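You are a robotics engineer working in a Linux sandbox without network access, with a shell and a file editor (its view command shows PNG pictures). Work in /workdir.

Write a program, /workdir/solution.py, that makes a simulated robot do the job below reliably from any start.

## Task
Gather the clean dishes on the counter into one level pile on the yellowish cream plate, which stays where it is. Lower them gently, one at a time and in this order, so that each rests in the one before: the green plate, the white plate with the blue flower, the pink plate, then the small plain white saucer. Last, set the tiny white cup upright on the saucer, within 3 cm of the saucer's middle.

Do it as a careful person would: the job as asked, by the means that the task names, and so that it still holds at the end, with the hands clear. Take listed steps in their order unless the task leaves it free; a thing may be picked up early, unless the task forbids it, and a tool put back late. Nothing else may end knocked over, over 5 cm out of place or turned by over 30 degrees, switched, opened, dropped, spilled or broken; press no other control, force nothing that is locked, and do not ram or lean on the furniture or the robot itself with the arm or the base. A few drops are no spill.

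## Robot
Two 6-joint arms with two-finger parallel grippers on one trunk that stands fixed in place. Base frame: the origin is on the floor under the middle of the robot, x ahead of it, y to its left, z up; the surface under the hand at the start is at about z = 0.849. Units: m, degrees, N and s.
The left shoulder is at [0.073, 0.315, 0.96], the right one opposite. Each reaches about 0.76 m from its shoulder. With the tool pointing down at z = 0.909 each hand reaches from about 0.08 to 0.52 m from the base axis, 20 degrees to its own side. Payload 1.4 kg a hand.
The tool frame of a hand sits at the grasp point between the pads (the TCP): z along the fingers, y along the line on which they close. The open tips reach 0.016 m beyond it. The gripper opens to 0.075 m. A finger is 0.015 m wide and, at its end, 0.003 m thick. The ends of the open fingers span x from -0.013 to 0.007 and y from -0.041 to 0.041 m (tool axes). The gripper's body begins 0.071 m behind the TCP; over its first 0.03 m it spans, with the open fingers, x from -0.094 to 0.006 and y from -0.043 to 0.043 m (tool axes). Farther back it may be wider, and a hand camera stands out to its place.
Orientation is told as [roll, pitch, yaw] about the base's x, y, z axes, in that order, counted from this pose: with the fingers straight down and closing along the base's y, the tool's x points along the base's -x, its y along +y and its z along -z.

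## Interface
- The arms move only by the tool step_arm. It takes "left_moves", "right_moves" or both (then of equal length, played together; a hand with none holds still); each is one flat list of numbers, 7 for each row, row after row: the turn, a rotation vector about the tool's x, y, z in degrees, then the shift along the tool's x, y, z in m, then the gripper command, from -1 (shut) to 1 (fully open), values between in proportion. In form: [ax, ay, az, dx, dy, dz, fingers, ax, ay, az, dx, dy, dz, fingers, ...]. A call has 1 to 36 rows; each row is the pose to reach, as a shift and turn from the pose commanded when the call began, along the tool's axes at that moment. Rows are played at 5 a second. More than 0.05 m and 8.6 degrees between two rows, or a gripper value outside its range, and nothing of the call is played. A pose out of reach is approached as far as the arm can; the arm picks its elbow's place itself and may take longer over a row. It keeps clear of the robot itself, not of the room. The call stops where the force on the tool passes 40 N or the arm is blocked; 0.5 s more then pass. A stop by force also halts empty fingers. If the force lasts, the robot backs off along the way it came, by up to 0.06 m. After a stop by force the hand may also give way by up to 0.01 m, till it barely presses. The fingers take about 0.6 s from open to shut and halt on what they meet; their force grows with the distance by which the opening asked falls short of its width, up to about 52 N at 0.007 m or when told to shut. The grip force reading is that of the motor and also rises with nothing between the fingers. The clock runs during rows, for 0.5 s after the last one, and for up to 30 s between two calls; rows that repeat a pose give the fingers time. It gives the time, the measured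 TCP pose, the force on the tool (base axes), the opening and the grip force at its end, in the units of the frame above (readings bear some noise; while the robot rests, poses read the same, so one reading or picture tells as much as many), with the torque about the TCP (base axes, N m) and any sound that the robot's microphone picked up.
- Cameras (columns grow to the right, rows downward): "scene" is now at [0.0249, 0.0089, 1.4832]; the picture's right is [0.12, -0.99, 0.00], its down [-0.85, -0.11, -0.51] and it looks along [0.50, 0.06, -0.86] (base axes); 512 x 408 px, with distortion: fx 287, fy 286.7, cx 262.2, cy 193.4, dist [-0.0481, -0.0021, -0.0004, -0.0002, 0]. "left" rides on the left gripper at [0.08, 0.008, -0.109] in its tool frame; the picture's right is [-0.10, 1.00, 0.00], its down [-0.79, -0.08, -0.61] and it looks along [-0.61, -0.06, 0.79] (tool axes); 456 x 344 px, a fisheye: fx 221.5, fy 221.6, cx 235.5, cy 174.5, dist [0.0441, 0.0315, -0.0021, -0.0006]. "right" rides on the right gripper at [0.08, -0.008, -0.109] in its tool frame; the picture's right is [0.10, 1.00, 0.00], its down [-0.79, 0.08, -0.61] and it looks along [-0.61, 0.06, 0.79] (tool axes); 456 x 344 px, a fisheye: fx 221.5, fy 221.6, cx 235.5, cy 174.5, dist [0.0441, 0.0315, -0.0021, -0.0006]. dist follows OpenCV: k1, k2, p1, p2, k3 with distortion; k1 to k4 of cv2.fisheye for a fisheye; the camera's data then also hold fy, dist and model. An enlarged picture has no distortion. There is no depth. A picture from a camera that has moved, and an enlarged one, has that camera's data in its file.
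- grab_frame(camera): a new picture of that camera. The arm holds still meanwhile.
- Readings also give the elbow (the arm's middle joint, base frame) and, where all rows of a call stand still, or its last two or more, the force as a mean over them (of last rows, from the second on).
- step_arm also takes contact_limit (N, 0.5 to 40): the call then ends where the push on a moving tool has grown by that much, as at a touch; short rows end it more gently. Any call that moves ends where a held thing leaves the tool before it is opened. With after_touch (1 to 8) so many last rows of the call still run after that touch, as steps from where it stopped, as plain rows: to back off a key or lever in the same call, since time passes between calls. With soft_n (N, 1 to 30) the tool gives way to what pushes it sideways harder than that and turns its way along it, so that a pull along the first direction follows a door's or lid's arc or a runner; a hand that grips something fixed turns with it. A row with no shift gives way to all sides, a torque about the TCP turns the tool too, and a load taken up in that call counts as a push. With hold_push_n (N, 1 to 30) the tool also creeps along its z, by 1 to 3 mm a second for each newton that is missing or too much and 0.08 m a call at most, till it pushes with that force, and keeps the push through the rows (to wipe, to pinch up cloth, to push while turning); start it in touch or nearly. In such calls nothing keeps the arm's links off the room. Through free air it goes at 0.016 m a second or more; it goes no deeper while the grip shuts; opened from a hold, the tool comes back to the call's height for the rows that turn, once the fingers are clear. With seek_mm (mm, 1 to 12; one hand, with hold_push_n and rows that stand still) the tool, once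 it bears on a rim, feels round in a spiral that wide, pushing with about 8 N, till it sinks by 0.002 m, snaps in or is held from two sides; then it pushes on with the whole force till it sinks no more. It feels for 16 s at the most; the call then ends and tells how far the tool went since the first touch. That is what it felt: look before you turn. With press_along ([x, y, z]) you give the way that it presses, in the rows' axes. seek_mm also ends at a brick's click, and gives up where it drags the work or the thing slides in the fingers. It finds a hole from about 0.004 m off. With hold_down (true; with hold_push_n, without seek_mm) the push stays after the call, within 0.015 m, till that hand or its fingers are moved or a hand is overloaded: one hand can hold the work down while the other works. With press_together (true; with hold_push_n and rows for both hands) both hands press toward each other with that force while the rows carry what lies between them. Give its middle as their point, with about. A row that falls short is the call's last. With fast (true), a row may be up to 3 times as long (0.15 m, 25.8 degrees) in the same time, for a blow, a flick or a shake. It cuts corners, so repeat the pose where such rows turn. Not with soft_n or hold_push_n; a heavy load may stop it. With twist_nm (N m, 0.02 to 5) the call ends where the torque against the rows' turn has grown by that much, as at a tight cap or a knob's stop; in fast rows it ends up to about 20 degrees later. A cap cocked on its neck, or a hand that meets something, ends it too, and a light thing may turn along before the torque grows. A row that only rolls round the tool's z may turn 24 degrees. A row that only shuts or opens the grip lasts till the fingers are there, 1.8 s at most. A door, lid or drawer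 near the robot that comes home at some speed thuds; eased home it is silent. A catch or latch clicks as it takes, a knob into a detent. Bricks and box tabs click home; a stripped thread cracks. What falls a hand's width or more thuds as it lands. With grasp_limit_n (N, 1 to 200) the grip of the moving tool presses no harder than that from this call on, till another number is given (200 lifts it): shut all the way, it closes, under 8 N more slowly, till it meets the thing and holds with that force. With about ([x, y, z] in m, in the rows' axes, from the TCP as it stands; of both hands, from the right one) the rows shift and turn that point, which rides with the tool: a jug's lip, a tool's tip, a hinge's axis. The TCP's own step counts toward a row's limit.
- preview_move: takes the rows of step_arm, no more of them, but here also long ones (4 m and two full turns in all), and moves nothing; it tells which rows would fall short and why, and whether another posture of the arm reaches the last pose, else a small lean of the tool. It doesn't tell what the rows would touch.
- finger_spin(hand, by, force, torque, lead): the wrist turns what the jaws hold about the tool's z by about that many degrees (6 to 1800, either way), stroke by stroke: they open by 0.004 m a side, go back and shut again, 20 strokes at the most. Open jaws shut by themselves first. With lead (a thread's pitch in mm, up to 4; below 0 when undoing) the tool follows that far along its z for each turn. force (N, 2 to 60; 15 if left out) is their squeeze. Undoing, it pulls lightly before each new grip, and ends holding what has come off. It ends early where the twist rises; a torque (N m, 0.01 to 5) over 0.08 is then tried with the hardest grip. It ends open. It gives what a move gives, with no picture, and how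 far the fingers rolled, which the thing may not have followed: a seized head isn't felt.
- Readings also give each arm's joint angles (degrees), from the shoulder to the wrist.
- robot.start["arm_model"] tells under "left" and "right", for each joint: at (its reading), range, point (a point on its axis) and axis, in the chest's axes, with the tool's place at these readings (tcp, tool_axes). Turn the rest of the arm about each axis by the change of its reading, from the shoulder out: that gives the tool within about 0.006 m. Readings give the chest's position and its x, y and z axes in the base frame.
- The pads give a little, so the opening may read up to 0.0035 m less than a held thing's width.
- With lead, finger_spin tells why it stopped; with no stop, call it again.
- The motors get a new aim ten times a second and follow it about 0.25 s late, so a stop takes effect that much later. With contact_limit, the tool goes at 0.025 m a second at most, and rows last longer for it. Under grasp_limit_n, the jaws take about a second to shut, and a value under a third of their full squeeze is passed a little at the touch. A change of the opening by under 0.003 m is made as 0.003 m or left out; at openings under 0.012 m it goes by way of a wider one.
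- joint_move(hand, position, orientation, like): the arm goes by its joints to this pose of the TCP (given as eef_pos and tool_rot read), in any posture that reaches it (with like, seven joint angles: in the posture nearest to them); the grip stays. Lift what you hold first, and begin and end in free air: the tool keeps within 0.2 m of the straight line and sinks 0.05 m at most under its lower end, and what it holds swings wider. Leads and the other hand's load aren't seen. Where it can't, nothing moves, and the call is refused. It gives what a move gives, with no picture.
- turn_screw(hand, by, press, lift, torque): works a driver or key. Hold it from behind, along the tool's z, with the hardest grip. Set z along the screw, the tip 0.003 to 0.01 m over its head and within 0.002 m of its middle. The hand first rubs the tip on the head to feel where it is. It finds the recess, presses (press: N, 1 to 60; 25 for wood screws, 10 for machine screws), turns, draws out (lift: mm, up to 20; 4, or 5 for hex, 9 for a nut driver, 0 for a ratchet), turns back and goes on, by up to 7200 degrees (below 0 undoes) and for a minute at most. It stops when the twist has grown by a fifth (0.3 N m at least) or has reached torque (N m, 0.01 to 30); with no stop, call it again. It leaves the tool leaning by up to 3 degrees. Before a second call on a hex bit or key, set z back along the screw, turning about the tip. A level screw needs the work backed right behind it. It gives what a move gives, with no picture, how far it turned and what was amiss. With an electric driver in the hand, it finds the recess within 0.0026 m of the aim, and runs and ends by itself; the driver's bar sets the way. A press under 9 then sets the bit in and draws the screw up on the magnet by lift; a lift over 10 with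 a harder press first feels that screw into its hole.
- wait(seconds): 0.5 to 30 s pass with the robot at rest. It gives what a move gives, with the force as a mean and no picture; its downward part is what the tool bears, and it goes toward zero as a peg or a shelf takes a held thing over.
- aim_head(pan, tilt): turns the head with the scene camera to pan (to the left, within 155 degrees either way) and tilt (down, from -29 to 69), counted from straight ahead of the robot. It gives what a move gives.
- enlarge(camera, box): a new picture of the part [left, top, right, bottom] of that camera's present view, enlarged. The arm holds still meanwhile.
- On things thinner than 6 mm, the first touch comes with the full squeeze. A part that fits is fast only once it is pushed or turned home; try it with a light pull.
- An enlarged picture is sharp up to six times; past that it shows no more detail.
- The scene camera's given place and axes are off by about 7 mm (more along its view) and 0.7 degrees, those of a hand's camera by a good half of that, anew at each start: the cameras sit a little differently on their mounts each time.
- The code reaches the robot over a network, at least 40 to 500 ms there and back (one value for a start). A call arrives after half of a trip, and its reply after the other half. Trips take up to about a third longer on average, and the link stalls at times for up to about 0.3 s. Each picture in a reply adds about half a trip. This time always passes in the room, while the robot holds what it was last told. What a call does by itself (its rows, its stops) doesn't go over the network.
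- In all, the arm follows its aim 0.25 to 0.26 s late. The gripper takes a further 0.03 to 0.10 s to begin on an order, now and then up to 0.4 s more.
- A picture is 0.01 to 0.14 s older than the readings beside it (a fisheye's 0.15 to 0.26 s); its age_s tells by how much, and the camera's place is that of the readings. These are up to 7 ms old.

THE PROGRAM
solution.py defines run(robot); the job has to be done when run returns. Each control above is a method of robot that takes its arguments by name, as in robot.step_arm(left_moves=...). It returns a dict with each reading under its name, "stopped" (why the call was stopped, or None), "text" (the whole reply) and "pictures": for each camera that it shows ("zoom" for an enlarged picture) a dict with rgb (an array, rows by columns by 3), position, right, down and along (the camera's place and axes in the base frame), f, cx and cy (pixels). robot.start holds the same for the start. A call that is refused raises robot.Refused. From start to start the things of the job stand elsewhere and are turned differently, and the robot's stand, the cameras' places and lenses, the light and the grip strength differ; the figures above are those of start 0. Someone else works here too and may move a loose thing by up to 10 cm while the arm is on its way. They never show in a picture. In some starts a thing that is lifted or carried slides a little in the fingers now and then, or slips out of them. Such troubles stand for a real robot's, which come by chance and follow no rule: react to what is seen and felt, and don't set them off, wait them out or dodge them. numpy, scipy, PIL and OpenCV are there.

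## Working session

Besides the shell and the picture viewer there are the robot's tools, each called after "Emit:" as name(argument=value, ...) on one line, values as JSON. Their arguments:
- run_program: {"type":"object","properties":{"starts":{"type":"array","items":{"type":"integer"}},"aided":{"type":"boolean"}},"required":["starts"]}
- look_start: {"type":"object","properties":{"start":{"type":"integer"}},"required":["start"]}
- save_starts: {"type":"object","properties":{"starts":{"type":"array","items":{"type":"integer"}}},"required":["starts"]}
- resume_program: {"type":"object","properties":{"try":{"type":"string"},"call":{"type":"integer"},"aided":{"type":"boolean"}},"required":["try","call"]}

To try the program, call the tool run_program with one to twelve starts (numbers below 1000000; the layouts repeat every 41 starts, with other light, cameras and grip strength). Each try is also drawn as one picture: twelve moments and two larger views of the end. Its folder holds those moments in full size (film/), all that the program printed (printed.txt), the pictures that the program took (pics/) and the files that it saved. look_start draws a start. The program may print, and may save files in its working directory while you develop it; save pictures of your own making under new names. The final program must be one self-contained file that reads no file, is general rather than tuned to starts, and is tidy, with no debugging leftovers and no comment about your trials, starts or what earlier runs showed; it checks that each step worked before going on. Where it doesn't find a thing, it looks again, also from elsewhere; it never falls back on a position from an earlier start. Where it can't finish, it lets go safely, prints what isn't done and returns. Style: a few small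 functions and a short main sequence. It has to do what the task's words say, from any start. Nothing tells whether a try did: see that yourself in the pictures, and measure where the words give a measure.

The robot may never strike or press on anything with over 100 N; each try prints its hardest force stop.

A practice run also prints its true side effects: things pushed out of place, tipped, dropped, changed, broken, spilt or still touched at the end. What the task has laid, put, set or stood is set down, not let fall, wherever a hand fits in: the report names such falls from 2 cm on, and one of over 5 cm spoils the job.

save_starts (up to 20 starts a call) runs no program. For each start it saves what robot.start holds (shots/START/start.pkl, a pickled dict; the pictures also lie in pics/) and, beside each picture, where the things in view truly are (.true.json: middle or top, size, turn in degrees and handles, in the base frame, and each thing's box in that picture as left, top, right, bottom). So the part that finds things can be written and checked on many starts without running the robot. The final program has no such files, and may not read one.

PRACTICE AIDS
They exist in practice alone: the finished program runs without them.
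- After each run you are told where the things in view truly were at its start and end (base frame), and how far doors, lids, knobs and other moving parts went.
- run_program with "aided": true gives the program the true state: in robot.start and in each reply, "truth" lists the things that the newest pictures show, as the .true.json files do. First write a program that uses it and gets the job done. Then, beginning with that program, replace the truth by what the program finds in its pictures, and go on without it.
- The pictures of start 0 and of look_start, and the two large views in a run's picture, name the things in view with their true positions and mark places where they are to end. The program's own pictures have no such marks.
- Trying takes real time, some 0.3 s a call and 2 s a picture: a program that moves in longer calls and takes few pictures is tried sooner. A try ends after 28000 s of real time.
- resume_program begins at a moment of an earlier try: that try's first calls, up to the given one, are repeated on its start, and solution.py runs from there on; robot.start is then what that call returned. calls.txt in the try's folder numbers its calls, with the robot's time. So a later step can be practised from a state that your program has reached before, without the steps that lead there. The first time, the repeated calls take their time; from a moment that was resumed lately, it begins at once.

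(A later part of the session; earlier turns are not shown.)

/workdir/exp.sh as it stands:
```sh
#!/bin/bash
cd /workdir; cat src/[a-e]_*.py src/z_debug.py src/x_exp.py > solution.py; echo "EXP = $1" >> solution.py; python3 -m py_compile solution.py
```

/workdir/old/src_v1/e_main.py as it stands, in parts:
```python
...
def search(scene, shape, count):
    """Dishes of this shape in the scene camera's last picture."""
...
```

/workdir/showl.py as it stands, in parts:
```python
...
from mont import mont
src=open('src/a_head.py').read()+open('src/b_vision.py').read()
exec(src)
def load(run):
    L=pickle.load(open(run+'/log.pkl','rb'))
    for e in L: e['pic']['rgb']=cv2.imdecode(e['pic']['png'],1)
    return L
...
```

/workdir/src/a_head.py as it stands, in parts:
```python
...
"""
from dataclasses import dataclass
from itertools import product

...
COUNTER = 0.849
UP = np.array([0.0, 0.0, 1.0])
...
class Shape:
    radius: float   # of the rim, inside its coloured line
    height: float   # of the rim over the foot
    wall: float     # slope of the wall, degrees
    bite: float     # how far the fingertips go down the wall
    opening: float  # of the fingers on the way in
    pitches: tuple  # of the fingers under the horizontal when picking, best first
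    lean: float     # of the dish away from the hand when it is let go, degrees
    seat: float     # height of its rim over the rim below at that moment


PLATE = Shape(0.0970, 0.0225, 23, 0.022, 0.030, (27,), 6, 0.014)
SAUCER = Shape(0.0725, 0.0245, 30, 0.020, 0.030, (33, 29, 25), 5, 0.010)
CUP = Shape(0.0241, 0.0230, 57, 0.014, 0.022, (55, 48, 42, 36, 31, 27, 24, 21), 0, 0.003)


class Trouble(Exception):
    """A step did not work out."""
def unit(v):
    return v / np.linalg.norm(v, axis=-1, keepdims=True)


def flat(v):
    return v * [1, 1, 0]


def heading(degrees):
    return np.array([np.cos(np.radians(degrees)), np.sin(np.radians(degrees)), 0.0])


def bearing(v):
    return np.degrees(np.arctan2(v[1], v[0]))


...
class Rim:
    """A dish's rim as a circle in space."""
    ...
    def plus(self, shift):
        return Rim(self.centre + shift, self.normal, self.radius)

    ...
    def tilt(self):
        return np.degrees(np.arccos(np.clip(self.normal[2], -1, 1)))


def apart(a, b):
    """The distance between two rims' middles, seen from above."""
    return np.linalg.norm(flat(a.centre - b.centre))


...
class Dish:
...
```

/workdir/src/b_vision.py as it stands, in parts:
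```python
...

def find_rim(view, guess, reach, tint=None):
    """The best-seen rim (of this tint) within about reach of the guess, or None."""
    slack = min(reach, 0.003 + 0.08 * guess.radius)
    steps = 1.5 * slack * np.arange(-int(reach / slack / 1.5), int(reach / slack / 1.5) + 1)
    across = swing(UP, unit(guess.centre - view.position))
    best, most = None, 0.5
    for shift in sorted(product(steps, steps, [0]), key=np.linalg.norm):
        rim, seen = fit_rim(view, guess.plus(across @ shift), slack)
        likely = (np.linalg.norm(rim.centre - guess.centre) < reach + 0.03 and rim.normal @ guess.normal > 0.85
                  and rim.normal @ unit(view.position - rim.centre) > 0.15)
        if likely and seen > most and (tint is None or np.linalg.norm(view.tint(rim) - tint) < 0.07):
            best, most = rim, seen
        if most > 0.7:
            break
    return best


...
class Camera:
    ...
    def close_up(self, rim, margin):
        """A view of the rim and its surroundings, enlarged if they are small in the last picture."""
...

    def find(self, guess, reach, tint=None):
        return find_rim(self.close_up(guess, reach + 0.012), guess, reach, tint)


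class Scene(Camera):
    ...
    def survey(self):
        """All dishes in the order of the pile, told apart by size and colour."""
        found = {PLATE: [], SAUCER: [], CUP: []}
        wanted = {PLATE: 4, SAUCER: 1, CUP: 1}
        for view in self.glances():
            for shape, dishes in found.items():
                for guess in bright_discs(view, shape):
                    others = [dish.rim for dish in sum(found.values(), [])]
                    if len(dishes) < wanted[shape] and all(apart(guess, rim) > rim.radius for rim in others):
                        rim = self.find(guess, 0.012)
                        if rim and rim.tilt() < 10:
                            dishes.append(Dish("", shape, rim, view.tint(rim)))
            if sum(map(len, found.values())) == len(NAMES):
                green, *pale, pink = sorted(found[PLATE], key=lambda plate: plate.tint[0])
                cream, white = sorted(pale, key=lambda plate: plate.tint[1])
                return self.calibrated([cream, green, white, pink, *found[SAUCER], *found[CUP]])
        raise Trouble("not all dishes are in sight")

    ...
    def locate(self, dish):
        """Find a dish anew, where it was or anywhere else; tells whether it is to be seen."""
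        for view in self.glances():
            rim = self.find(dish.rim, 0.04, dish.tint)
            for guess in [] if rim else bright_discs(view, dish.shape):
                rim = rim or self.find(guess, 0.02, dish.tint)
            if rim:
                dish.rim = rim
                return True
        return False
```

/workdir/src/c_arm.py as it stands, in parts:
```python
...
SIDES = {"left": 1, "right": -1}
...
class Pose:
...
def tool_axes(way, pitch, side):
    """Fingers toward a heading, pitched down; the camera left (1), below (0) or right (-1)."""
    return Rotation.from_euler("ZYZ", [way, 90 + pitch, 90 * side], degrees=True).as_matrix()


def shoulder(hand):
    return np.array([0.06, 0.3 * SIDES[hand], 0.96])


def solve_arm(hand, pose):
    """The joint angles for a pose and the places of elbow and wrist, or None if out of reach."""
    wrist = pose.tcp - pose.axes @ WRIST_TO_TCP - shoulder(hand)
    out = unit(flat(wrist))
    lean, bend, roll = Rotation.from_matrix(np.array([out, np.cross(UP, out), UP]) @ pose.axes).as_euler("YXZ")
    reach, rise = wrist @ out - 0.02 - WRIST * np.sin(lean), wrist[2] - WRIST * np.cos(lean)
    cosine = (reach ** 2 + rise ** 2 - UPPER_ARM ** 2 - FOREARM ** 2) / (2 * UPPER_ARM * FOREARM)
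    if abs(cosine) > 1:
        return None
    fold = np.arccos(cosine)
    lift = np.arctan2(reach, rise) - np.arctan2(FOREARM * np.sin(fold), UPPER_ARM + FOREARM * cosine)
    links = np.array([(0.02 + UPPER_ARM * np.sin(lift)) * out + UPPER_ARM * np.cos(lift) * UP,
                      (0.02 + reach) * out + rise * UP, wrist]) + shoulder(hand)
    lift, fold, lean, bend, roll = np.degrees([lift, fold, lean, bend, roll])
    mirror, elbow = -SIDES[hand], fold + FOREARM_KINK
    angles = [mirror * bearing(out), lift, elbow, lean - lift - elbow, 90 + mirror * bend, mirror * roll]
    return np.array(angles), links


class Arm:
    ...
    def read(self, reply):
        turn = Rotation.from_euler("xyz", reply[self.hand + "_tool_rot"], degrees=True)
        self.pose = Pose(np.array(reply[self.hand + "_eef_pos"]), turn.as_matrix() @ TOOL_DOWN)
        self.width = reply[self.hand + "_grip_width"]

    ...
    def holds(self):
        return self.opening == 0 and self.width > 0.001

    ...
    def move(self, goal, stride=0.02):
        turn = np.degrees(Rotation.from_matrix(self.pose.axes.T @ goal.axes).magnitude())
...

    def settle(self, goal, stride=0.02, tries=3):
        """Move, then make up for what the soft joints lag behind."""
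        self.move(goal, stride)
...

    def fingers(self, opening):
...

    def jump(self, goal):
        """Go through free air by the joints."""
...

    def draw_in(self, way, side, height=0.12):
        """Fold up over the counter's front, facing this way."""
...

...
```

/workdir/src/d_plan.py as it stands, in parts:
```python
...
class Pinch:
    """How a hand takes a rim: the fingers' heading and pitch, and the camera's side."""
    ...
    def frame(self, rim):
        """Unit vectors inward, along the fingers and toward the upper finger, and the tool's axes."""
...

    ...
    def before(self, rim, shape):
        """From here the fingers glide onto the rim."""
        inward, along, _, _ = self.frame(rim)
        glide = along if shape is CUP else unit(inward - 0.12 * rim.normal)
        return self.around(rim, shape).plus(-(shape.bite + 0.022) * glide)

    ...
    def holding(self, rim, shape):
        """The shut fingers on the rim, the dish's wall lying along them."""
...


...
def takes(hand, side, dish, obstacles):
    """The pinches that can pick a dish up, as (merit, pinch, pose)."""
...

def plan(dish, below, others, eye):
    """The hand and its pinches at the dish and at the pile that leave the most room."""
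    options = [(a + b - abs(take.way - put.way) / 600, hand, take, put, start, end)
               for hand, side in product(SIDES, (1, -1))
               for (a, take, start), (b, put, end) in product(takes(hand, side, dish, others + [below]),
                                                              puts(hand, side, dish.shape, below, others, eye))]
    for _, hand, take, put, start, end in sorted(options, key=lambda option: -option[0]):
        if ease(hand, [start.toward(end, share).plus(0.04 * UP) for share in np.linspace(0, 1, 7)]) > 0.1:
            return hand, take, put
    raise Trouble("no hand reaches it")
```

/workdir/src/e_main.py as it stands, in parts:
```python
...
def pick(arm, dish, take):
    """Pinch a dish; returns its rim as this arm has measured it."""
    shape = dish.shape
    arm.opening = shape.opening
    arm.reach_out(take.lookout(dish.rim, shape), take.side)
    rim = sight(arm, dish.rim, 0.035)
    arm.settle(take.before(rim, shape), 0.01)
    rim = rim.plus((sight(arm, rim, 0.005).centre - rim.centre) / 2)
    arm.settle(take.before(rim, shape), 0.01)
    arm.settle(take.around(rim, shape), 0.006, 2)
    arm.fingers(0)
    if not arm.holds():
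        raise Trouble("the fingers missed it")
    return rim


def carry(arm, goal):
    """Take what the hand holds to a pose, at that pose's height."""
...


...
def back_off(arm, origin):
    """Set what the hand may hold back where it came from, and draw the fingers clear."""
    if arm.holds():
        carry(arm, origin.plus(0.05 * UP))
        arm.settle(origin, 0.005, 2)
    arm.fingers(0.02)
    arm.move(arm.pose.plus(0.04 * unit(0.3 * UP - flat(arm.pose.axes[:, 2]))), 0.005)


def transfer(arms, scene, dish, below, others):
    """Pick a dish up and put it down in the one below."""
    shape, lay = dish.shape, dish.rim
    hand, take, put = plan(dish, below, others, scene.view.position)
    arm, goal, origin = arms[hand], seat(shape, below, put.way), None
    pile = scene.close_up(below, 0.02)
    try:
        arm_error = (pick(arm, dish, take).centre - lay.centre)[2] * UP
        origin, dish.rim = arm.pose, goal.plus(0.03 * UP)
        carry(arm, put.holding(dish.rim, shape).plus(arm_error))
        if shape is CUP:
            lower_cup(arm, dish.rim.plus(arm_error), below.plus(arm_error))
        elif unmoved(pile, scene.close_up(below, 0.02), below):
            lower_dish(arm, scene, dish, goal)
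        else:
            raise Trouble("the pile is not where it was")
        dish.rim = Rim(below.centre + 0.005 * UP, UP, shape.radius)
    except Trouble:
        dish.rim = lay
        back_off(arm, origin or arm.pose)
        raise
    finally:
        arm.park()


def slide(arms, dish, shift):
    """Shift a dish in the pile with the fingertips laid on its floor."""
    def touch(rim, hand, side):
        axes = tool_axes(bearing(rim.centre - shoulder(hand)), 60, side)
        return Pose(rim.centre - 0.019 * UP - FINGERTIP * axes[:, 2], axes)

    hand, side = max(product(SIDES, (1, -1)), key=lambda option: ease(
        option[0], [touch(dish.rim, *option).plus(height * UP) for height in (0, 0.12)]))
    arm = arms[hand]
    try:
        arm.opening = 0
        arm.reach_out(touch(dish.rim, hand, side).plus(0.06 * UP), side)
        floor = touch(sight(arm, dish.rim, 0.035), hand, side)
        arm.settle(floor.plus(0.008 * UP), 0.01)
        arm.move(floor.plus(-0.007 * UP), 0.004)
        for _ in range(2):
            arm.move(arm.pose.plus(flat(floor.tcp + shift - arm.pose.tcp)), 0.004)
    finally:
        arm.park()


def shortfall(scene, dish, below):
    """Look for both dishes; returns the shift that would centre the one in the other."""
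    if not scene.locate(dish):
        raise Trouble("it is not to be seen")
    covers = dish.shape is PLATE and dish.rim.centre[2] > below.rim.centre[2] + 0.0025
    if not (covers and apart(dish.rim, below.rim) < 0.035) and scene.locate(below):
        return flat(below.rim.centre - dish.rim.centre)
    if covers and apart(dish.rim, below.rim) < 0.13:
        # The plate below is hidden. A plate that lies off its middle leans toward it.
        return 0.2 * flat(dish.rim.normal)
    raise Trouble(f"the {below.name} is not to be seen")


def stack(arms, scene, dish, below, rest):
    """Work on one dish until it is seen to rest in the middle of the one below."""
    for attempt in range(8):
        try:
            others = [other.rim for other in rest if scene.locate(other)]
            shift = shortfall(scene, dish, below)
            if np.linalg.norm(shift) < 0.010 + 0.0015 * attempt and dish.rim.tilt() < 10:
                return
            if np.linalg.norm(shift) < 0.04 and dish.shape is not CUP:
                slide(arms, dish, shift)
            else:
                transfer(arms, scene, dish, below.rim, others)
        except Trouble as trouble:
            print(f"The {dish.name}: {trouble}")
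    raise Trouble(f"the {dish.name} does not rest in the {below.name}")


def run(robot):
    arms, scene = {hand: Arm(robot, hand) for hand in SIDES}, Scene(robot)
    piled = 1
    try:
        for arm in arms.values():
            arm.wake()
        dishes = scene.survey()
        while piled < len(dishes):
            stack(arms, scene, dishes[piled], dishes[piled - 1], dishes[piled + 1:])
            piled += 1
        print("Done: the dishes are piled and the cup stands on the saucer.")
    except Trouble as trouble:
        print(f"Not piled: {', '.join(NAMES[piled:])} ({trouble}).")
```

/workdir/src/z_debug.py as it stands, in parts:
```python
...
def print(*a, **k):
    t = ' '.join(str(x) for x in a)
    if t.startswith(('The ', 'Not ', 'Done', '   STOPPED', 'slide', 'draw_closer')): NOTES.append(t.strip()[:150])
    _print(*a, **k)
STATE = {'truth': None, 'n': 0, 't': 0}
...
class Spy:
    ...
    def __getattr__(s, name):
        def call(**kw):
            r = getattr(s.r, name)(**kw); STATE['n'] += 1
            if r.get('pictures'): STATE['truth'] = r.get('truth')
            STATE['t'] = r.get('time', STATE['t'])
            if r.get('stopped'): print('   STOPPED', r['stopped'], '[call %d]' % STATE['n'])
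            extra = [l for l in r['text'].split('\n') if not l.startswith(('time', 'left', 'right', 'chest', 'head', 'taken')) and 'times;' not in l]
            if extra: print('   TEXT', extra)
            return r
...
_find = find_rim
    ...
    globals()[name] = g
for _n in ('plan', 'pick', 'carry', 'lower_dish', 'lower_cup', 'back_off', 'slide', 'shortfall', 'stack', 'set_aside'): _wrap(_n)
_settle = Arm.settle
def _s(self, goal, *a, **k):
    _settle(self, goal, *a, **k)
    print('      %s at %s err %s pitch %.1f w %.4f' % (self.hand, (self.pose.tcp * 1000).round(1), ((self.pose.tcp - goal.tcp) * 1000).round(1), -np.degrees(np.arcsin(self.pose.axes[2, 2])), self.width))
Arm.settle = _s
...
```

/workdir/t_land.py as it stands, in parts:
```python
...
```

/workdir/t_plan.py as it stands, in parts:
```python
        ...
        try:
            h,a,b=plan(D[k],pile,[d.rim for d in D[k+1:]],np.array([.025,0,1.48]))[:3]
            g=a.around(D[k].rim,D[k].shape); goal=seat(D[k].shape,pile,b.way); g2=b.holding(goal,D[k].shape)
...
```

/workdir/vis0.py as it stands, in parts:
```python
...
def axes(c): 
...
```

```bash
cd /workdir && grep -v '^ *$' runs/010_start7/printed.txt | cut -c1-220 | grep -A22 "^lower_dish pink" ; grep -v '^ *$' runs/010_start7/printed.txt | cut -c1-220 | grep -A40 "^lower_dish saucer" | grep -v "^      "; echo; grep -v '^ *$' runs/010_start13/printed.txt | cut -c1-220 | grep -B14 -A22 "^lower_dish saucer"
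```

```text
lower_dish pink plate  [call 154, t 163]
   #55 find r97 S at [386.2 134.7 901.7] n [3.6 1.4] d [ -5.3  -1.7 -22.6] seen 0.79 x1 dt 0.015  T: mel 386 131 893 t5 | mel 389 140 871 t3 | mel 390 136 866 t1 | mel 390 133 861 t0
      right at [331.1  73.8 935.9] err [-0.1  0.7  1.2] pitch 32.0 w 0.0023
   #56 find r97 S at [391.1 137.9 918. ] n [4.7 4.3] d [-0.4  0.7  0.3] seen 0.85 x1 dt 0.015  T: mel 390 134 909 t6 | mel 389 140 871 t3 | mel 390 136 866 t1 | mel 390 133 861 t0
      right at [331.3  72.3 918.4] err [-0.2 -0.  -0.2] pitch 31.3 w 0.0026
   #57 find r97 S at [388.3 137.4 904.5] n [3.7 4.5] d [-3.2  0.9  2.9] seen 0.76 x1 dt 0.015  T: mel 390 133 893 t6 | mel 389 140 871 t3 | mel 390 136 866 t1 | mel 390 133 861 t0
      right at [335.5  73.  911.2] err [0.8 1.6 2.7] pitch 30.8 w 0.0023
   #58 peek before fingers T: mel 394 134 887 t5 | mel 389 140 871 t2 | mel 390 136 866 t1 | mel 390 133 861 t0
      fingers 0.040 -> 0.0397 at [325.3  62.8 940.8] [call 165]
   #59 peek after fingers T: mel 394 134 877 t1 | mel 389 138 871 t2 | mel 390 136 866 t1 | mel 390 133 861 t0
   #60 find r72 S at [705.2 254.  873.3] n [0.2 0.1] d [-0.1 -0.   0.1] seen 1.00 x1 dt 0.012  T: lim 706 250 861 t0
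   #61 find r24 S at [692.5 -21.  873.5] n [ 0.6 -0.1] d [ 0.8  0.1 -0.8] seen 0.94 x1 dt 0.009  T: cus 693 -25 861 t0
shortfall pink plate white plate  [call 173, t 183]
   #62 find r97 S at [394.2 137.3 885.1] n [-1.6 -0.9] d [ 2.7  0.8 -0.3] seen 0.82 x1 dt 0.009  T: mel 394 134 877 t1 | mel 389 138 871 t2 | mel 390 136 866 t1 | mel 390 133 861 t0
    SHIFT [-5.4 -3.3  0. ]
stack saucer pink plate  [call 175, t 183]
   #63 find r24 S at [691.8 -21.1 874.3] n [ 0.6 -0.1] d [-0.7 -0.1  0.7] seen 0.95 x1 dt 0.010  T: cus 693 -25 861 t0
shortfall saucer pink plate  [call 177, t 183]
   #64 find r72 S at [705.3 254.1 873.2] n [0.2 0.1] d [ 0.1  0.  -0.1] seen 1.00 x1 dt 0.011  T: lim 706 250 861 t0
   #65 find r97 S at [394.2 137.4 885. ] n [-1.6 -0.9] d [-0.   0.1 -0.1] seen 0.85 x1 dt 0.010  T: mel 394 134 877 t1 | mel 389 138 871 t2 | mel 390 136 866 t1 | mel 390 133 861 t0
    SHIFT [-311.1 -116.7    0. ]
plan saucer  [call 181, t 183]
    ('left', Pinch(way=0, pitch=33, side=-1), Pinch(way=-55, pitch=30, side=-1))
lower_dish saucer  [call 203, t 219]
   #71 find r72 S at [386.3 145.8 906.2] n [ 0.5 -1.2] d [ -7.9   8.4 -18.7] seen 0.88 x1 dt 0.028  T: lim 386 142 896 t1 | mel 393 133 877 t1 | mel 389 138 871 t2 | mel 390 136 866 t1 | mel 390 133 861 t0
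   #72 find r72 S at [395.8 139.1 918.1] n [ 2.8 -3.9] d [ 1.4  1.6 -0.1] seen 0.93 x1 dt 0.024  T: lim 395 136 908 t5 | mel 393 133 877 t1 | mel 389 138 871 t2 | mel 390 136 866 t1 | mel 390 133 861 t0
   #73 find r72 S at [394.8 136.2 902.2] n [ 3. -4.] d [-0.2 -0.6 -0.5] seen 0.89 x1 dt 0.024  T: lim 394 133 892 t5 | mel 393 133 877 t1 | mel 389 138 871 t2 | mel 390 136 866 t1 | mel 390 133 861 t0
   #74 peek before fingers T: lim 393 133 885 t5 | mel 393 133 877 t1 | mel 389 138 871 t2 | mel 390 136 866 t1 | mel 390 133 861 t0
   #75 peek after fingers T: lim 396 129 881 t1 | mel 393 133 877 t1 | mel 389 138 871 t2 | mel 390 136 866 t1 | mel 390 133 861 t0
   #76 find r24 S at [691.9 -21.1 874.2] n [ 0.6 -0.1] d [ 0.1 -0.  -0.1] seen 0.95 x1 dt 0.010  T: cus 693 -25 861 t0
shortfall saucer pink plate  [call 219, t 237]
   #77 find r72 S at [395.6 132.9 891.6] n [-1.  -0.8] d [ 1.5 -4.5  1.6] seen 0.96 x1 dt 0.018  T: lim 396 129 881 t1 | mel 393 133 877 t1 | mel 389 138 871 t2 | mel 390 136 866 t1 | mel 390 133 861 t0
   #78 find r97 S at [392.4 136.1 886. ] n [-1.2 -1.7] d [-1.8 -1.3  1.1] seen 0.85 x1 dt 0.043  T: lim 396 129 881 t1 | mel 393 133 877 t1 | mel 389 138 871 t2 | mel 390 136 866 t1 | mel 390 133 861 t0
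    SHIFT [-3.3  3.2 -0. ]
stack cup saucer  [call 223, t 237]
shortfall cup saucer  [call 223, t 237]
   #79 find r24 S at [691.8 -21.1 874.2] n [ 0.6 -0.1] d [-0.  0.  0.] seen 0.95 x1 dt 0.010  T: cus 693 -25 861 t0
   #80 find r72 S at [395.6 132.9 891.7] n [-1.1 -0.9] d [-0.   0.   0.1] seen 0.95 x1 dt 0.018  T: lim 396 129 881 t1 | mel 393 133 877 t1 | mel 389 138 871 t2 | mel 390 136 866 t1 | mel 390 133 861 t0
    SHIFT [-296.2  154.     0. ]
plan cup  [call 227, t 237]
    ('left', Pinch(way=-30, pitch=42, side=1), Pinch(way=-30, pitch=57, side=1))
pick cup  [call 228, t 237]
   #81 find r24 H at [697.9 -23.2 853.9] n [ 2.7 -2.8] d [  6.1  -2.1 -20.3] seen 0.94 x3  T: cus 693 -25 861 t0
   #82 find r24 H at [700.2 -25.2 856.3] n [ 2.9 -2.9] d [ 2.3 -2.   2.4] seen 0.90 x1  T: cus 693 -25 861 t0
   #83 peek before fingers T: cus 693 -25 861 t0
   #84 peek after fingers T: cus 692 -27 867 t24
carry   [call 243, t 262]
lower_cup   [call 248, t 274]
   #85 find r24 H at [391.  130.6 903.8] n [-8.9 -5.2] d [-4.6 -2.3 -1.8] seen 0.78 x1  T: cus 387 130 905 t12 | lim 376 135 881 t2 | mel 395 132 877 t2 | mel 392 133 871 t1 | mel 387 135 866 t1 | mel 389 134 861 t0
   #86 find r72 H at [380.5 137.2 878.7] n [ 0.8 -2.5] d [-15.1   4.3   6.2] seen 0.74 x1  T: cus 387 130 905 t12 | lim 376 135 881 t2 | mel 395 132 877 t2 | mel 392 133 871 t1 | mel 387 135 866 t1 | mel 389 134 861 t0
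   #87 find r24 H at [380.3 136.9 897.9] n [ 1.2 -2.5] d [ 0.2  0.6 -0.1] seen 0.79 x1  T: cus 376 135 898 t2 | lim 376 135 881 t2 | mel 395 132 877 t2 | mel 392 133 871 t1 | mel 387 135 866 t1 | mel 389 134 861 t0
   #88 find r72 H at [378.9 136.9 879.1] n [ 0.9 -2. ] d [-1.6 -0.3  0.5] seen 0.83 x1  T: cus 376 135 898 t2 | lim 376 135 881 t2 | mel 395 132 877 t2 | mel 392 133 871 t1 | mel 387 135 866 t1 | mel 389 134 861 t0

    ('left', Pinch(way=10, pitch=33, side=-1), Pinch(way=-55, pitch=30, side=-1))
pick saucer  [call 182, t 210]
   #66 find r72 H at [659.4 373.  850.4] n [3.4 2. ] d [  6.7  -4.9 -24.7] seen 1.00 x4  T: lim 657 380 861 t0
      left at [555.6 354.8 865.8] err [1.3 0.1 0.2] pitch 36.5 w 0.0304
   #67 find r72 H at [662.1 377.8 852.2] n [3.4 2.2] d [2.8 4.8 1.8] seen 0.83 x1  T: lim 657 380 861 t0
      left at [556.9 356.5 866.7] err [ 1.2 -0.6  0.2] pitch 36.4 w 0.0304
      left at [597.2 364.2 861.5] err [0.8 0.  2.7] pitch 36.4 w 0.0301
   #68 peek before fingers T: lim 657 380 861 t0
      fingers 0.000 -> 0.0032 at [597.  364.  861.4] [call 196]
   #69 peek after fingers T: lim 658 380 862 t1
carry   [call 197, t 239]
      left at [594.5 363.1 902.5] err [-2.5 -0.9 -1.5] pitch 37.2 w 0.0032
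      left at [373.1 212.2 904. ] err [-1.1 -0.2  0. ] pitch 35.1 w 0.0032
   #70 peep r97 S at [414.6 154.8 885.4] n [-0.9 -2.2] d [0. 0. 0.] seen 0.78   T: lim 414 160 892 t5 | mel 407 150 878 t2 | mel 414 157 871 t1 | mel 414 156 866 t1 | mel 413 152 861 t0
lower_dish saucer  [call 203, t 250]
   #71 find r72 S at [412.2 155.5 903.4] n [-1.6 -5.2] d [ -2.4   0.7 -21.9] seen 0.89 x1 dt 0.017  T: lim 414 160 892 t5 | mel 407 150 878 t2 | mel 414 157 871 t1 | mel 414 156 866 t1 | mel 413 152 861 t0
      left at [375.2 211.5 921.7] err [-0.   0.3  1.8] pitch 36.6 w 0.0032
   #72 find r72 S at [414.2 155.  917.4] n [ 2.8 -4.2] d [-0.3  0.1 -1.8] seen 0.91 x1 dt 0.018  T: lim 415 159 907 t5 | mel 407 150 878 t2 | mel 414 157 871 t1 | mel 414 156 866 t1 | mel 413 152 861 t0
      left at [375.7 210.9 906.8] err [ 0.1 -0.4  0.2] pitch 36.4 w 0.0032
   #73 find r72 S at [414.7 154.2 903.8] n [ 2.7 -4. ] d [-0.1 -0.3  1. ] seen 0.92 x1 dt 0.016  T: lim 416 158 892 t5 | mel 407 150 878 t2 | mel 414 157 871 t1 | mel 414 156 866 t1 | mel 413 152 861 t0
      left at [375.7 210.9 899.3] err [ 0.1 -0.6  0.8] pitch 36.2 w 0.0032
   #74 peek before fingers T: lim 415 157 885 t5 | mel 407 150 878 t2 | mel 414 157 871 t1 | mel 414 156 866 t1 | mel 413 152 861 t0
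      fingers 0.040 -> 0.0403 at [365.2 226.5 916.7] [call 214]
   #75 peek after fingers T: lim 421 162 881 t1 | mel 413 154 876 t1 | mel 414 157 871 t1 | mel 414 156 866 t1 | mel 413 152 861 t0
   #76 find r24 S at [774.8 -32.3 875.8] n [0.3 0.1] d [ 0.1 -0.  -0.1] seen 0.97 x1 dt 0.008  T: cus 776 -32 861 t0
shortfall saucer pink plate  [call 220, t 273]
   #77 find r72 S at [420.3 158.1 892.9] n [ 0.4 -0.4] d [5.7 3.3 2.5] seen 0.94 x1 dt 0.012  T: lim 421 162 881 t1 | mel 413 154 876 t1 | mel 414 157 871 t1 | mel 414 156 866 t1 | mel 413 152 861 t0
   #78 find r97 S at [411.2 150.2 886.7] n [-0.  -1.2] d [-3.4 -4.6  1.3] seen 0.72 x1 dt 0.046  T: lim 421 162 881 t1 | mel 413 154 876 t1 | mel 414 157 871 t1 | mel 414 156 866 t1 | mel 413 152 861 t0
    SHIFT [-9.1 -7.9 -0. ]
slide saucer  [call 224, t 273]
   #79 find r72 H at [420.1 167.1 877.8] n [ 3.9 -1.1] d [ -0.2   9.  -15. ] seen 0.89 x1  T: lim 421 162 881 t1 | mel 413 154 876 t1 | mel 414 157 871 t1 | mel 414 156 866 t1 | mel 413 152 861 t0
      left at [412.2 170.7 878.5] err [-0.4  0.8 -2.2] pitch 60.2 w 0.0000
   #80 find r24 S at [774.8 -32.3 875.9] n [0.4 0. ] d [-0. -0.  0.] seen 0.97 x1 dt 0.006  T: cus 776 -32 861 t0
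shortfall saucer pink plate  [call 239, t 300]
   #81 find r72 S at [410.1 151.8 892.5] n [ 0.3 -0.4] d [-10.2  -6.3  -0.4] seen 0.96 x1 dt 0.015  T: lim 411 155 881 t1 | mel 412 154 876 t1 | mel 413 157 871 t1 | mel 414 156 866 t1 | mel 413 152 861 t0
   #82 find r97 S at [410.7 150.1 886.9] n [-0.1 -1. ] d [-0.5 -0.1  0.3] seen 0.82 x2 dt 0.046  T: lim 411 155 881 t1 | mel 412 154 876 t1 | mel 413 157 871 t1 | mel 414 156 866 t1 | mel 413 152 861 t0
    SHIFT [ 0.6 -1.6 -0. ]
```

```bash
cd /workdir && cat > t_hover.py <<'EOF'
import sys,re,glob,numpy as np
rows=[]
def vec(s): return np.array([float(x) for x in s.split()])
for r in sorted(sum((glob.glob(f'runs/{p}*') for p in sys.argv[1:]),[])):
    L=open(r+'/printed.txt').read().split('\n')
    st=None
    for i,l in enumerate(L):
        if l.startswith('pick '): st='pick'; name=l.split('  ')[0][5:]; H=[]
        elif st=='pick' and ' H at ' in l: H.append((vec(re.search(r'at \[(.*?)\]',l)[1]),vec(re.search(r' d \[(.*?)\]',l)[1]),vec(re.search(r' n \[(.*?)\]',l)[1])))
        elif l.startswith('carry') and st=='pick': st='carry'
        elif st=='carry' and ' pitch ' in l: tcp=vec(re.search(r'at \[(.*?)\]',l)[1]); hand=l.split()[0]
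        elif l.startswith('lower_') and st=='carry': st='low'
        elif st=='low' and ' find ' in l and 'NONE' not in l and 'T: ' in l:
            T=[t.split() for t in l.split('T: ')[1].split(' | ') if t.strip()]
            e=H[0][1][2]+H[-1][1][2]/2
            if len(T)>1: rows.append((name,r[9:],hand,e,tcp[2],float(T[0][3]),int(T[0][4][1:]),float(T[0][3])-float(T[1][3]),vec(re.search(r' d \[(.*?)\]',l)[1])))
            st=None
for k in ('plate','saucer','cup'):
    R=[r for r in rows if k in r[0]]
    e=np.array([r[3] for r in R]); c=np.array([r[7] for r in R])
    print(k,'err',e.round(0),'\n  true centre over the one below',c,'\n  tilt',[r[6] for r in R])
    p=np.polyfit(e,c,1); print('  fit',p.round(2),'resid sd',np.std(c-np.polyval(p,e)).round(1),'sd',c.std().round(1), 'xy sd',np.std([r[8][:2] for r in R],0).round(1))
EOF
python3 t_hover.py 010
```

```text
plate err [ -8.  16.   1. -12. -25. -23. -31. -14. -24. -21. -12.  -9.  -7. -13.
 -21. -16. -18.   1.   2. -10.  -1.  16.  24.  29.  -8.  11.  11.   6.
  -7.  -0. -21.  12. -11.  13. -40. -40.] 
  true centre over the one below [46. 35. 58. 36. 23. 29. 39. 50. 41. 36. 47. 52. 48. 38. 33. 40. 41. 59.
 51. 40. 54. 47. 60. 68. 41. 50. 60. 31. 39. 41. 37. 38. 22. 46. 46. 40.] 
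  tilt [3, 6, 1, 3, 2, 2, 3, 3, 3, 5, 5, 1, 7, 3, 3, 2, 4, 3, 3, 4, 0, 5, 7, 8, 7, 5, 8, 11, 6, 5, 4, 5, 5, 6, 5, 9]
  fit [ 0.32 45.58] resid sd 8.7 sd 10.2 xy sd [7.8 7.4]
saucer err [ -8. -20. -17. -20. -24.  -9.   1.  16.   1.  26. -30.] 
  true centre over the one below [32. 21. 41. 34. 14. 37. 35. 37. 34. 41. 19.] 
  tilt [5, 3, 3, 0, 5, 6, 6, 7, 6, 9, 1]
  fit [ 0.35 34.08] resid sd 6.5 sd 8.7 xy sd [5.8 5.4]
cup err [ -5. -16. -16.  -9.  -9.   0.  -5.  15.  -7. -19.] 
  true centre over the one below [27. 21. 30. 30. 21. 23. 25. 29. 25. 24.] 
  tilt [7, 8, 12, 9, 13, 6, 5, 4, 9, 12]
  fit [ 0.09 26.16] resid sd 3.1 sd 3.2 xy sd [2.8 1.7]
```

```bash
cd /workdir && cp -r src old/src_v2 && python3 - <<'EOF'
import re
def sub(f,a,b):
    s=open(f).read(); assert s.count(a)==1,(f,a,s.count(a)); open(f,'w').write(s.replace(a,b))
sub('src/a_head.py','from dataclasses import dataclass\n','from contextlib import suppress\nfrom dataclasses import dataclass\n')
f='src/b_vision.py'
sub(f,'''def find_rim(view, guess, reach, tint=None):
    """The best-seen rim (of this tint) within about reach of the guess, or None."""''','''def find_rim(view, guess, reach, tint, least):
    """The best-seen rim (of this tint) within about reach of the guess, or None if too little is seen."""''')
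sub(f,'best, most = None, 0.5','best, most = None, least')
sub(f,'''    def find(self, guess, reach, tint=None):
        return find_rim(self.close_up(guess, reach + 0.012), guess, reach, tint)''','''    def find(self, guess, reach, tint=None, least=0.5):
        return find_rim(self.close_up(guess, reach + 0.012), guess, reach, tint, least)''')
sub(f,'rim = self.find(guess, 0.012)','rim = self.find(guess, 0.012, least=0.65)')
sub(f,'rim = rim or self.find(guess, 0.02, dish.tint)','rim = rim or self.find(guess, 0.02, dish.tint, least=0.65)')
f='src/c_arm.py'
sub(f,'''        return self.opening == 0 and self.width > 0.001''','''        """Whether the fingers are shut on the wall of one dish."""
        return self.opening == 0 and 0.001 < self.width < 0.007''')
f='src/e_main.py'
sub(f,'raise Trouble("the fingers missed it")','raise Trouble("the fingers did not get hold of it")')
sub(f,'''        carry(arm, origin.plus(0.05 * UP))
        arm.settle(origin, 0.005, 2)
    arm.fingers(0.02)
''','''        with suppress(Trouble):
            carry(arm, origin.plus(0.06 * UP))
        with suppress(Trouble):
            arm.settle(arm.pose.plus((origin.tcp - arm.pose.tcp) * UP), 0.005, 2)
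    arm.fingers(arm.width * (arm.opening == 0) + 0.018)
''')
sub(f,'''        arm_error = (pick(arm, dish, take).centre - lay.centre)[2] * UP
        origin, dish.rim = arm.pose, goal.plus(0.03 * UP)
''','''        arm_error = 0.7 * (pick(arm, dish, take).centre - lay.centre) * UP
        origin, dish.rim = arm.pose, goal.plus((0.055 - shape.seat) * UP)
''')
sub(f,'''    covers = dish.shape is PLATE and dish.rim.centre[2] > below.rim.centre[2] + 0.0025
    if not (covers and apart(dish.rim, below.rim) < 0.035) and scene.locate(below):
        return flat(below.rim.centre - dish.rim.centre)
    if covers and apart(dish.rim, below.rim) < 0.13:
''','''    covers = dish.shape is PLATE and apart(dish.rim, below.rim) < 0.13
    nested = covers and apart(dish.rim, below.rim) < 0.035 and dish.rim.tilt() < 8
    if not nested and scene.locate(below):
        return flat(below.rim.centre - dish.rim.centre)
    if covers:
''')
f='src/z_debug.py'
sub(f,'''def find_rim(view, guess, reach, tint=None):
    STATE['fits'] = []
    out = _find(view, guess, reach, tint)''','''def find_rim(view, guess, reach, tint, least):
    STATE['fits'] = []
    out = _find(view, guess, reach, tint, least)''')
sub(f,"""            extra = [l for l in r['text'].split('\\n') if not l.startswith(('time', 'left', 'right', 'chest', 'head', 'taken')) and 'times;' not in l]""",
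"""            for h in SIDES:
                if h + '_wrist_force' in r: STATE[h] = r[h + '_wrist_force']
            extra = [l for l in r['text'].split('\\n') if not l.startswith(('time', 'left', 'right', 'chest', 'head', 'taken', 'stop')) and 'times;' not in l]""")
sub(f,"""pitch %.1f w %.4f' % (self.hand, (self.pose.tcp * 1000).round(1), ((self.pose.tcp - goal.tcp) * 1000).round(1), -np.degrees(np.arcsin(self.pose.axes[2, 2])), self.width))""",
"""pitch %.1f w %.4f F %s' % (self.hand, (self.pose.tcp * 1000).round(1), ((self.pose.tcp - goal.tcp) * 1000).round(1), -np.degrees(np.arcsin(self.pose.axes[2, 2])), self.width, np.round(STATE.get(self.hand, 0))))""")
sub(f,"NOTES.append(t.strip()[:150])","NOTES.append(t.strip()[:80])")
EOF
grep -h "fingers 0.000" runs/010*/printed.txt | awk '{print $4}' | sort | uniq -c; grep -h " w 0.00" runs/010*/printed.txt | awk '{print $NF}' | sort | uniq -c | tail -12; grep -h " S at" runs/010*/printed.txt | grep -o "find r[0-9]*\|seen [0-9.]*" | paste - - | awk '{k=$2" "int($4*10)/10; c[k]++} END{for(k in c) print k,c[k]}' | sort
```

```text
      1 0.0016
      1 0.0018
      1 0.0019
      1 0.0023
      1 0.0024
      7 0.0025
     12 0.0026
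      4 0.0027
      5 0.0029
      1 0.0030
      2 0.0032
      4 0.0034
      6 0.0035
      1 0.0036
      1 0.0037
      3 0.0038
      2 0.0040
      1 0.0041
      1 0.0042
      1 0.0047
      1 0.0051
      1 0.0052
      1 0.0182
     27 0.0034
     20 0.0035
      1 0.0036
      5 0.0037
      6 0.0038
     10 0.0040
      5 0.0041
      4 0.0042
      3 0.0044
      1 0.0047
      4 0.0051
      4 0.0052
0.51 0.6 1
0.71 0 2
0.72 0 1
0.73 0 3
0.74 0 2
0.75 0 3
0.75 1 1
0.76 0 6
0.76 0.9 1
0.77 0 5
0.78 0 9
0.79 0 7
0.79 0.8 1
0.79 0.9 1
0.79 1 1
0.80 0 11
0.80 0.7 1
0.80 0.9 2
0.80 1 2
0.81 0 5
0.81 0.9 3
0.81 1 1
0.82 0 10
0.83 0 12
0.84 0 8
0.84 1 1
0.85 0 8
0.85 0.9 1
0.86 0 7
0.86 1 1
0.88 0 6
0.88 0.9 2
0.89 0 10
0.90 0 10
0.90 1 1
0.91 0 9
0.91 0.9 1
0.92 0 12
0.92 0.9 1
0.93 0 7
0.93 0.9 1
0.94 0 11
0.95 0 18
0.96 0 7
0.97 0 13
0.98 0 10
0.99 0 9
1.00 0 50
r24 0.8 16
r24 0.9 78
r72 0.8 6
r72 0.9 67
r72 1 54
r97 0.7 18
r97 0.8 61
r97 0.9 118
r97 1 1
```

```bash
cd /workdir && python3 - <<'EOF'
import re
def sub(f,a,b):
    s=open(f).read(); assert s.count(a)==1,(f,a,s.count(a)); open(f,'w').write(s.replace(a,b))
sub('src/c_arm.py','0.001 < self.width < 0.007','0.0007 < self.width < 0.007')
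EOF
cat > t_lim.py <<'EOF'
import glob,json
exec(''.join(open(f).read() for f in sorted(glob.glob('src/[a-e]_*.py'))))
for s in range(41):
    try: T=json.load(open(f'shots/{s}/pics/000_scene.true.json'))['things']
    except: continue
    c=[t for t in T if t['name']=='custard cup'][0]['centre']; sa=[t for t in T if t['name']=='lime saucer'][0]['centre']
    d=lambda c: min(np.hypot(c[0]-.06,c[1]-.3),np.hypot(c[0]-.06,c[1]+.3))
    if d(c)>.745 or d(sa)>.72: print(s,c,round(d(c),3),sa,round(d(sa),3))
for sh in (CUP,SAUCER):
  for d in np.arange(.76,.88,.005):
    D=Dish('',sh,Rim(shoulder('left')*[1,1,0]+d*heading(-15)+(COUNTER+sh.height)*UP,UP,sh.radius),0)
    o=sorted([(round(m,2),p.way,p.pitch,p.side) for side in (1,-1) for m,p,g in takes('left',side,D,[])])
    print(round(d,3),len(o),o[-1:] )
    if not o: break
EOF
python3 t_lim.py
```

```text
2 [0.792, 0.035, 0.861] 0.778 [0.694, 0.43, 0.861] 0.647
8 [0.8, -0.06, 0.861] 0.778 [0.758, 0.168, 0.861] 0.71
13 [0.776, -0.032, 0.861] 0.765 [0.657, 0.38, 0.861] 0.602
14 [0.765, -0.001, 0.861] 0.766 [0.715, 0.25, 0.861] 0.657
15 [0.78, -0.094, 0.861] 0.749 [0.71, 0.177, 0.861] 0.662
16 [0.795, 0.054, 0.861] 0.775 [0.769, 0.244, 0.861] 0.711
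17 [0.793, -0.047, 0.861] 0.775 [0.736, 0.162, 0.861] 0.69
19 [0.797, 0.095, 0.861] 0.765 [0.697, 0.331, 0.861] 0.638
27 [0.799, -0.053, 0.861] 0.779 [0.713, 0.169, 0.861] 0.666
30 [0.674, -0.003, 0.861] 0.682 [0.838, 0.251, 0.861] 0.78
33 [0.767, -0.051, 0.861] 0.75 [0.682, 0.126, 0.861] 0.646
0.76 66 [(np.float64(-0.15), -10, 27, -1)]
0.765 48 [(np.float64(-0.15), -10, 27, -1)]
0.77 48 [(np.float64(-0.23), -10, 24, -1)]
0.775 32 [(np.float64(-0.25), -5, 24, -1)]
0.78 20 [(np.float64(-0.31), -10, 21, -1)]
0.785 12 [(np.float64(-0.49), -5, 21, -1)]
0.79 4 [(np.float64(-1.0), -5, 21, -1)]
0.795 0 []
0.76 64 [(np.float64(0.57), -10, 33, -1)]
0.765 60 [(np.float64(0.57), -10, 33, -1)]
0.77 60 [(np.float64(0.57), -10, 33, -1)]
0.775 56 [(np.float64(0.56), -10, 33, -1)]
0.78 52 [(np.float64(0.56), -10, 33, -1)]
0.785 50 [(np.float64(0.56), -10, 33, -1)]
0.79 40 [(np.float64(0.46), -10, 29, -1)]
0.795 34 [(np.float64(0.45), -10, 29, -1)]
0.8 24 [(np.float64(0.39), -5, 29, -1)]
0.805 20 [(np.float64(0.35), -10, 25, -1)]
0.81 10 [(np.float64(0.32), -5, 25, -1)]
0.815 6 [(np.float64(-0.02), -5, 25, -1)]
0.82 0 []
```

```bash
cd /workdir && python3 - <<'EOF'
def sub(f,a,b):
    s=open(f).read(); assert s.count(a)==1,(f,a,s.count(a)); open(f,'w').write(s.replace(a,b))
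f='src/a_head.py'
sub(f,'from dataclasses import dataclass\n','from dataclasses import dataclass, replace\n')
sub(f,'''    pitches: tuple  # of the fingers under the horizontal when picking, best first
''','''    pitches: tuple  # of the fingers under the horizontal when picking, best first
    glide: float    # steepest slope of their way in, degrees
''')
sub(f,'''PLATE = Shape(0.0970, 0.0225, 23, 0.022, 0.030, (27,), 6, 0.014)
SAUCER = Shape(0.0725, 0.0245, 30, 0.020, 0.030, (33, 29, 25), 5, 0.010)
CUP = Shape(0.0241, 0.0230, 57, 0.014, 0.022, (55, 48, 42, 36, 31, 27, 24, 21), 0, 0.003)
''','''PLATE = Shape(0.0970, 0.0225, 23, 0.022, 0.030, (27,), 7, 6, 0.014)
SAUCER = Shape(0.0725, 0.0245, 30, 0.020, 0.030, (33, 29, 25), 7, 5, 0.010)
PILED_SAUCER = replace(SAUCER, bite=0.016, pitches=(38,), glide=30)
CUP = Shape(0.0241, 0.0230, 57, 0.014, 0.022, (55, 48, 42, 36, 31, 27, 24, 21), 55, 0, 0.003)
''')
f='src/d_plan.py'
sub(f,'''        inward, along, _, _ = self.frame(rim)
        glide = along if shape is CUP else unit(inward - 0.12 * rim.normal)
''','''        glide = Pinch(self.way, min(self.pitch, shape.glide), self.side).frame(rim)[1]
''')
sub(f,'''def plan(dish, below, others, eye):
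    """The hand and its pinches at the dish and at the pile that leave the most room."""
    options = [(a + b - abs(take.way - put.way) / 600, hand, take, put, start, end)
               for hand, side in product(SIDES, (1, -1))
               for (a, take, start), (b, put, end) in product(takes(hand, side, dish, others + [below]),
''','''def plan(hands, dish, below, others, eye):
    """The hand and its pinches at the dish and at the pile that leave the most room."""
    obstacles = others if dish.shape is PILED_SAUCER else others + [below]
    options = [(a + b - abs(take.way - put.way) / 600, hand, take, put, start, end)
               for hand, side in product(hands, (1, -1))
               for (a, take, start), (b, put, end) in product(takes(hand, side, dish, obstacles),
''')
f='src/e_main.py'
sub(f,'''def transfer(arms, scene, dish, below, others):
    """Pick a dish up and put it down in the one below."""
    shape, lay = dish.shape, dish.rim
    hand, take, put = plan(dish, below, others, scene.view.position)''','''def rake(arm, cup):
    """Turn the held saucer over, set its far edge down behind the cup and draw the cup closer."""
    way, side = bearing(cup.centre - shoulder(arm.hand)), arm.side
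    out = min(span(arm.hand, cup) - 0.055, 0.77)
    over = Pose(shoulder(arm.hand) + out * heading(way) + 0.045 * UP, tool_axes(way, 10, -side))
    arm.move(arm.pose.plus(0.1 * UP))
    arm.draw_in(way, side)
    arm.draw_in(way, -side)
    try:
        arm.jump(over.plus(-0.08 * heading(way)))
        arm.settle(over)
        for shift in (-0.08 * UP, (0.67 - out) * heading(way), 0.1 * UP):
            arm.move(arm.pose.plus(shift), 0.006)
    finally:
        arm.draw_in(way, -side)
        arm.draw_in(way, side)


def transfer(arms, scene, dish, below, others, far_cup=None):
    """Pick a dish up and put it down in the one below, raking a far cup closer in between."""
    shape, lay = dish.shape, dish.rim
    hand, take, put = plan(arms, dish, below, others, scene.view.position)''')
sub(f,'''        carry(arm, put.holding(dish.rim, shape).plus(arm_error))
''','''        hover = put.holding(dish.rim, shape).plus(arm_error)
        if far_cup:
            rake(arm, far_cup)
            arm.jump(hover.plus(0.04 * UP))
        carry(arm, hover)
''')
sub(f,'''def stack(arms, scene, dish, below, rest):
    """Work on one dish until it is seen to rest in the middle of the one below."""
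    for attempt in range(8):
        try:
            others = [other.rim for other in rest if scene.locate(other)]
            shift = shortfall(scene, dish, below)
''','''def stack(arms, scene, dishes, level):
    """Work on one dish until it is seen to rest in the middle of the one below."""
    dish, below = dishes[level], dishes[level - 1]
    for attempt in range(8):
        try:
            others = [other.rim for other in dishes[level + 1:] if scene.locate(other)]
            shift = shortfall(scene, dish, below)
            hand = min(SIDES, key=lambda hand: span(hand, dish.rim))
''')
sub(f,'''                slide(arms, dish, shift)
            else:
''','''                slide(arms, dish, shift)
            elif dish.shape is CUP and span(hand, dish.rim) > 0.788 - 0.005 * attempt:
                saucer = replace(below, shape=PILED_SAUCER)
                try:
                    transfer({hand: arms[hand]}, scene, saucer, dishes[level - 2].rim, [], dish.rim)
                finally:
                    stack(arms, scene, dishes, level - 1)
            else:
''')
sub(f,'stack(arms, scene, dishes[piled], dishes[piled - 1], dishes[piled + 1:])','stack(arms, scene, dishes, piled)')
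sub('src/c_arm.py','''def solve_arm(hand, pose):''','''def span(hand, rim):
    """How far a dish is from a shoulder, seen from above."""
    return np.linalg.norm(flat(rim.centre - shoulder(hand)))


def solve_arm(hand, pose):''')
f='src/z_debug.py'
sub(f,"'stack', 'set_aside')","'stack', 'rake')")
sub(f,"'slide', 'draw_closer')","'slide', 'rake')")
sub('t_plan.py','plan(D[k]','plan(SIDES,D[k]')
EOF
./build.sh && python3 t_plan.py "[2,4,8,27,30]"
```

```text
 2 l-1   10/27> -25 e1.0,1.0 h0.08 | l-1  -30/27> -35 e1.0,1.0 h0.04 | l-1  -50/27> -45 e1.0,1.0 h0.00 | l+1   -5/33> -20 e1.0,1.0 h0.17 | l+1  -25/21> -20 e1.0,1.0 h0.62 3s
 4 r-1   60/27>  60 e1.0,1.0 h0.08 | l+1  -50/27>  -5 e1.0,1.0 h0.12 | l-1  -55/27> -45 e1.0,1.0 h0.00 | l-1    5/33> -30 e1.0,1.0 h0.12 | l-1  -10/36> -15 e1.0,1.0 h0.79 3s
 8 l-1   -5/27> -50 e1.0,1.0 h0.00 | r+1   35/27>  45 e1.0,1.0 h0.12 | r+1    5/27>  45 e1.0,1.0 h0.12 | l-1  -20/33> -20 e1.0,1.0 h0.17 | r+1   15/21>  40 e1.0,1.0 h1.00 3s
27 l-1   20/27> -25 e1.0,1.0 h0.08 | l-1  -40/27> -25 e1.0,1.0 h0.08 | r+1    0/27>  35 e1.0,1.0 h0.12 | l-1  -35/33> -55 e1.0,1.0 h0.00 | r+1   15/21>  40 e1.0,1.0 h1.00 3s
30 l-1    0/27> -15 e1.0,1.0 h0.12 | l+1  -45/27> -25 e1.0,1.0 h0.12 | l+1  -55/27> -25 e1.0,1.0 h0.12 | l-1    0/33> -15 e1.0,1.0 h0.21 | l+1  -30/48> -25 e1.0,1.0 h0.67 3s
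```

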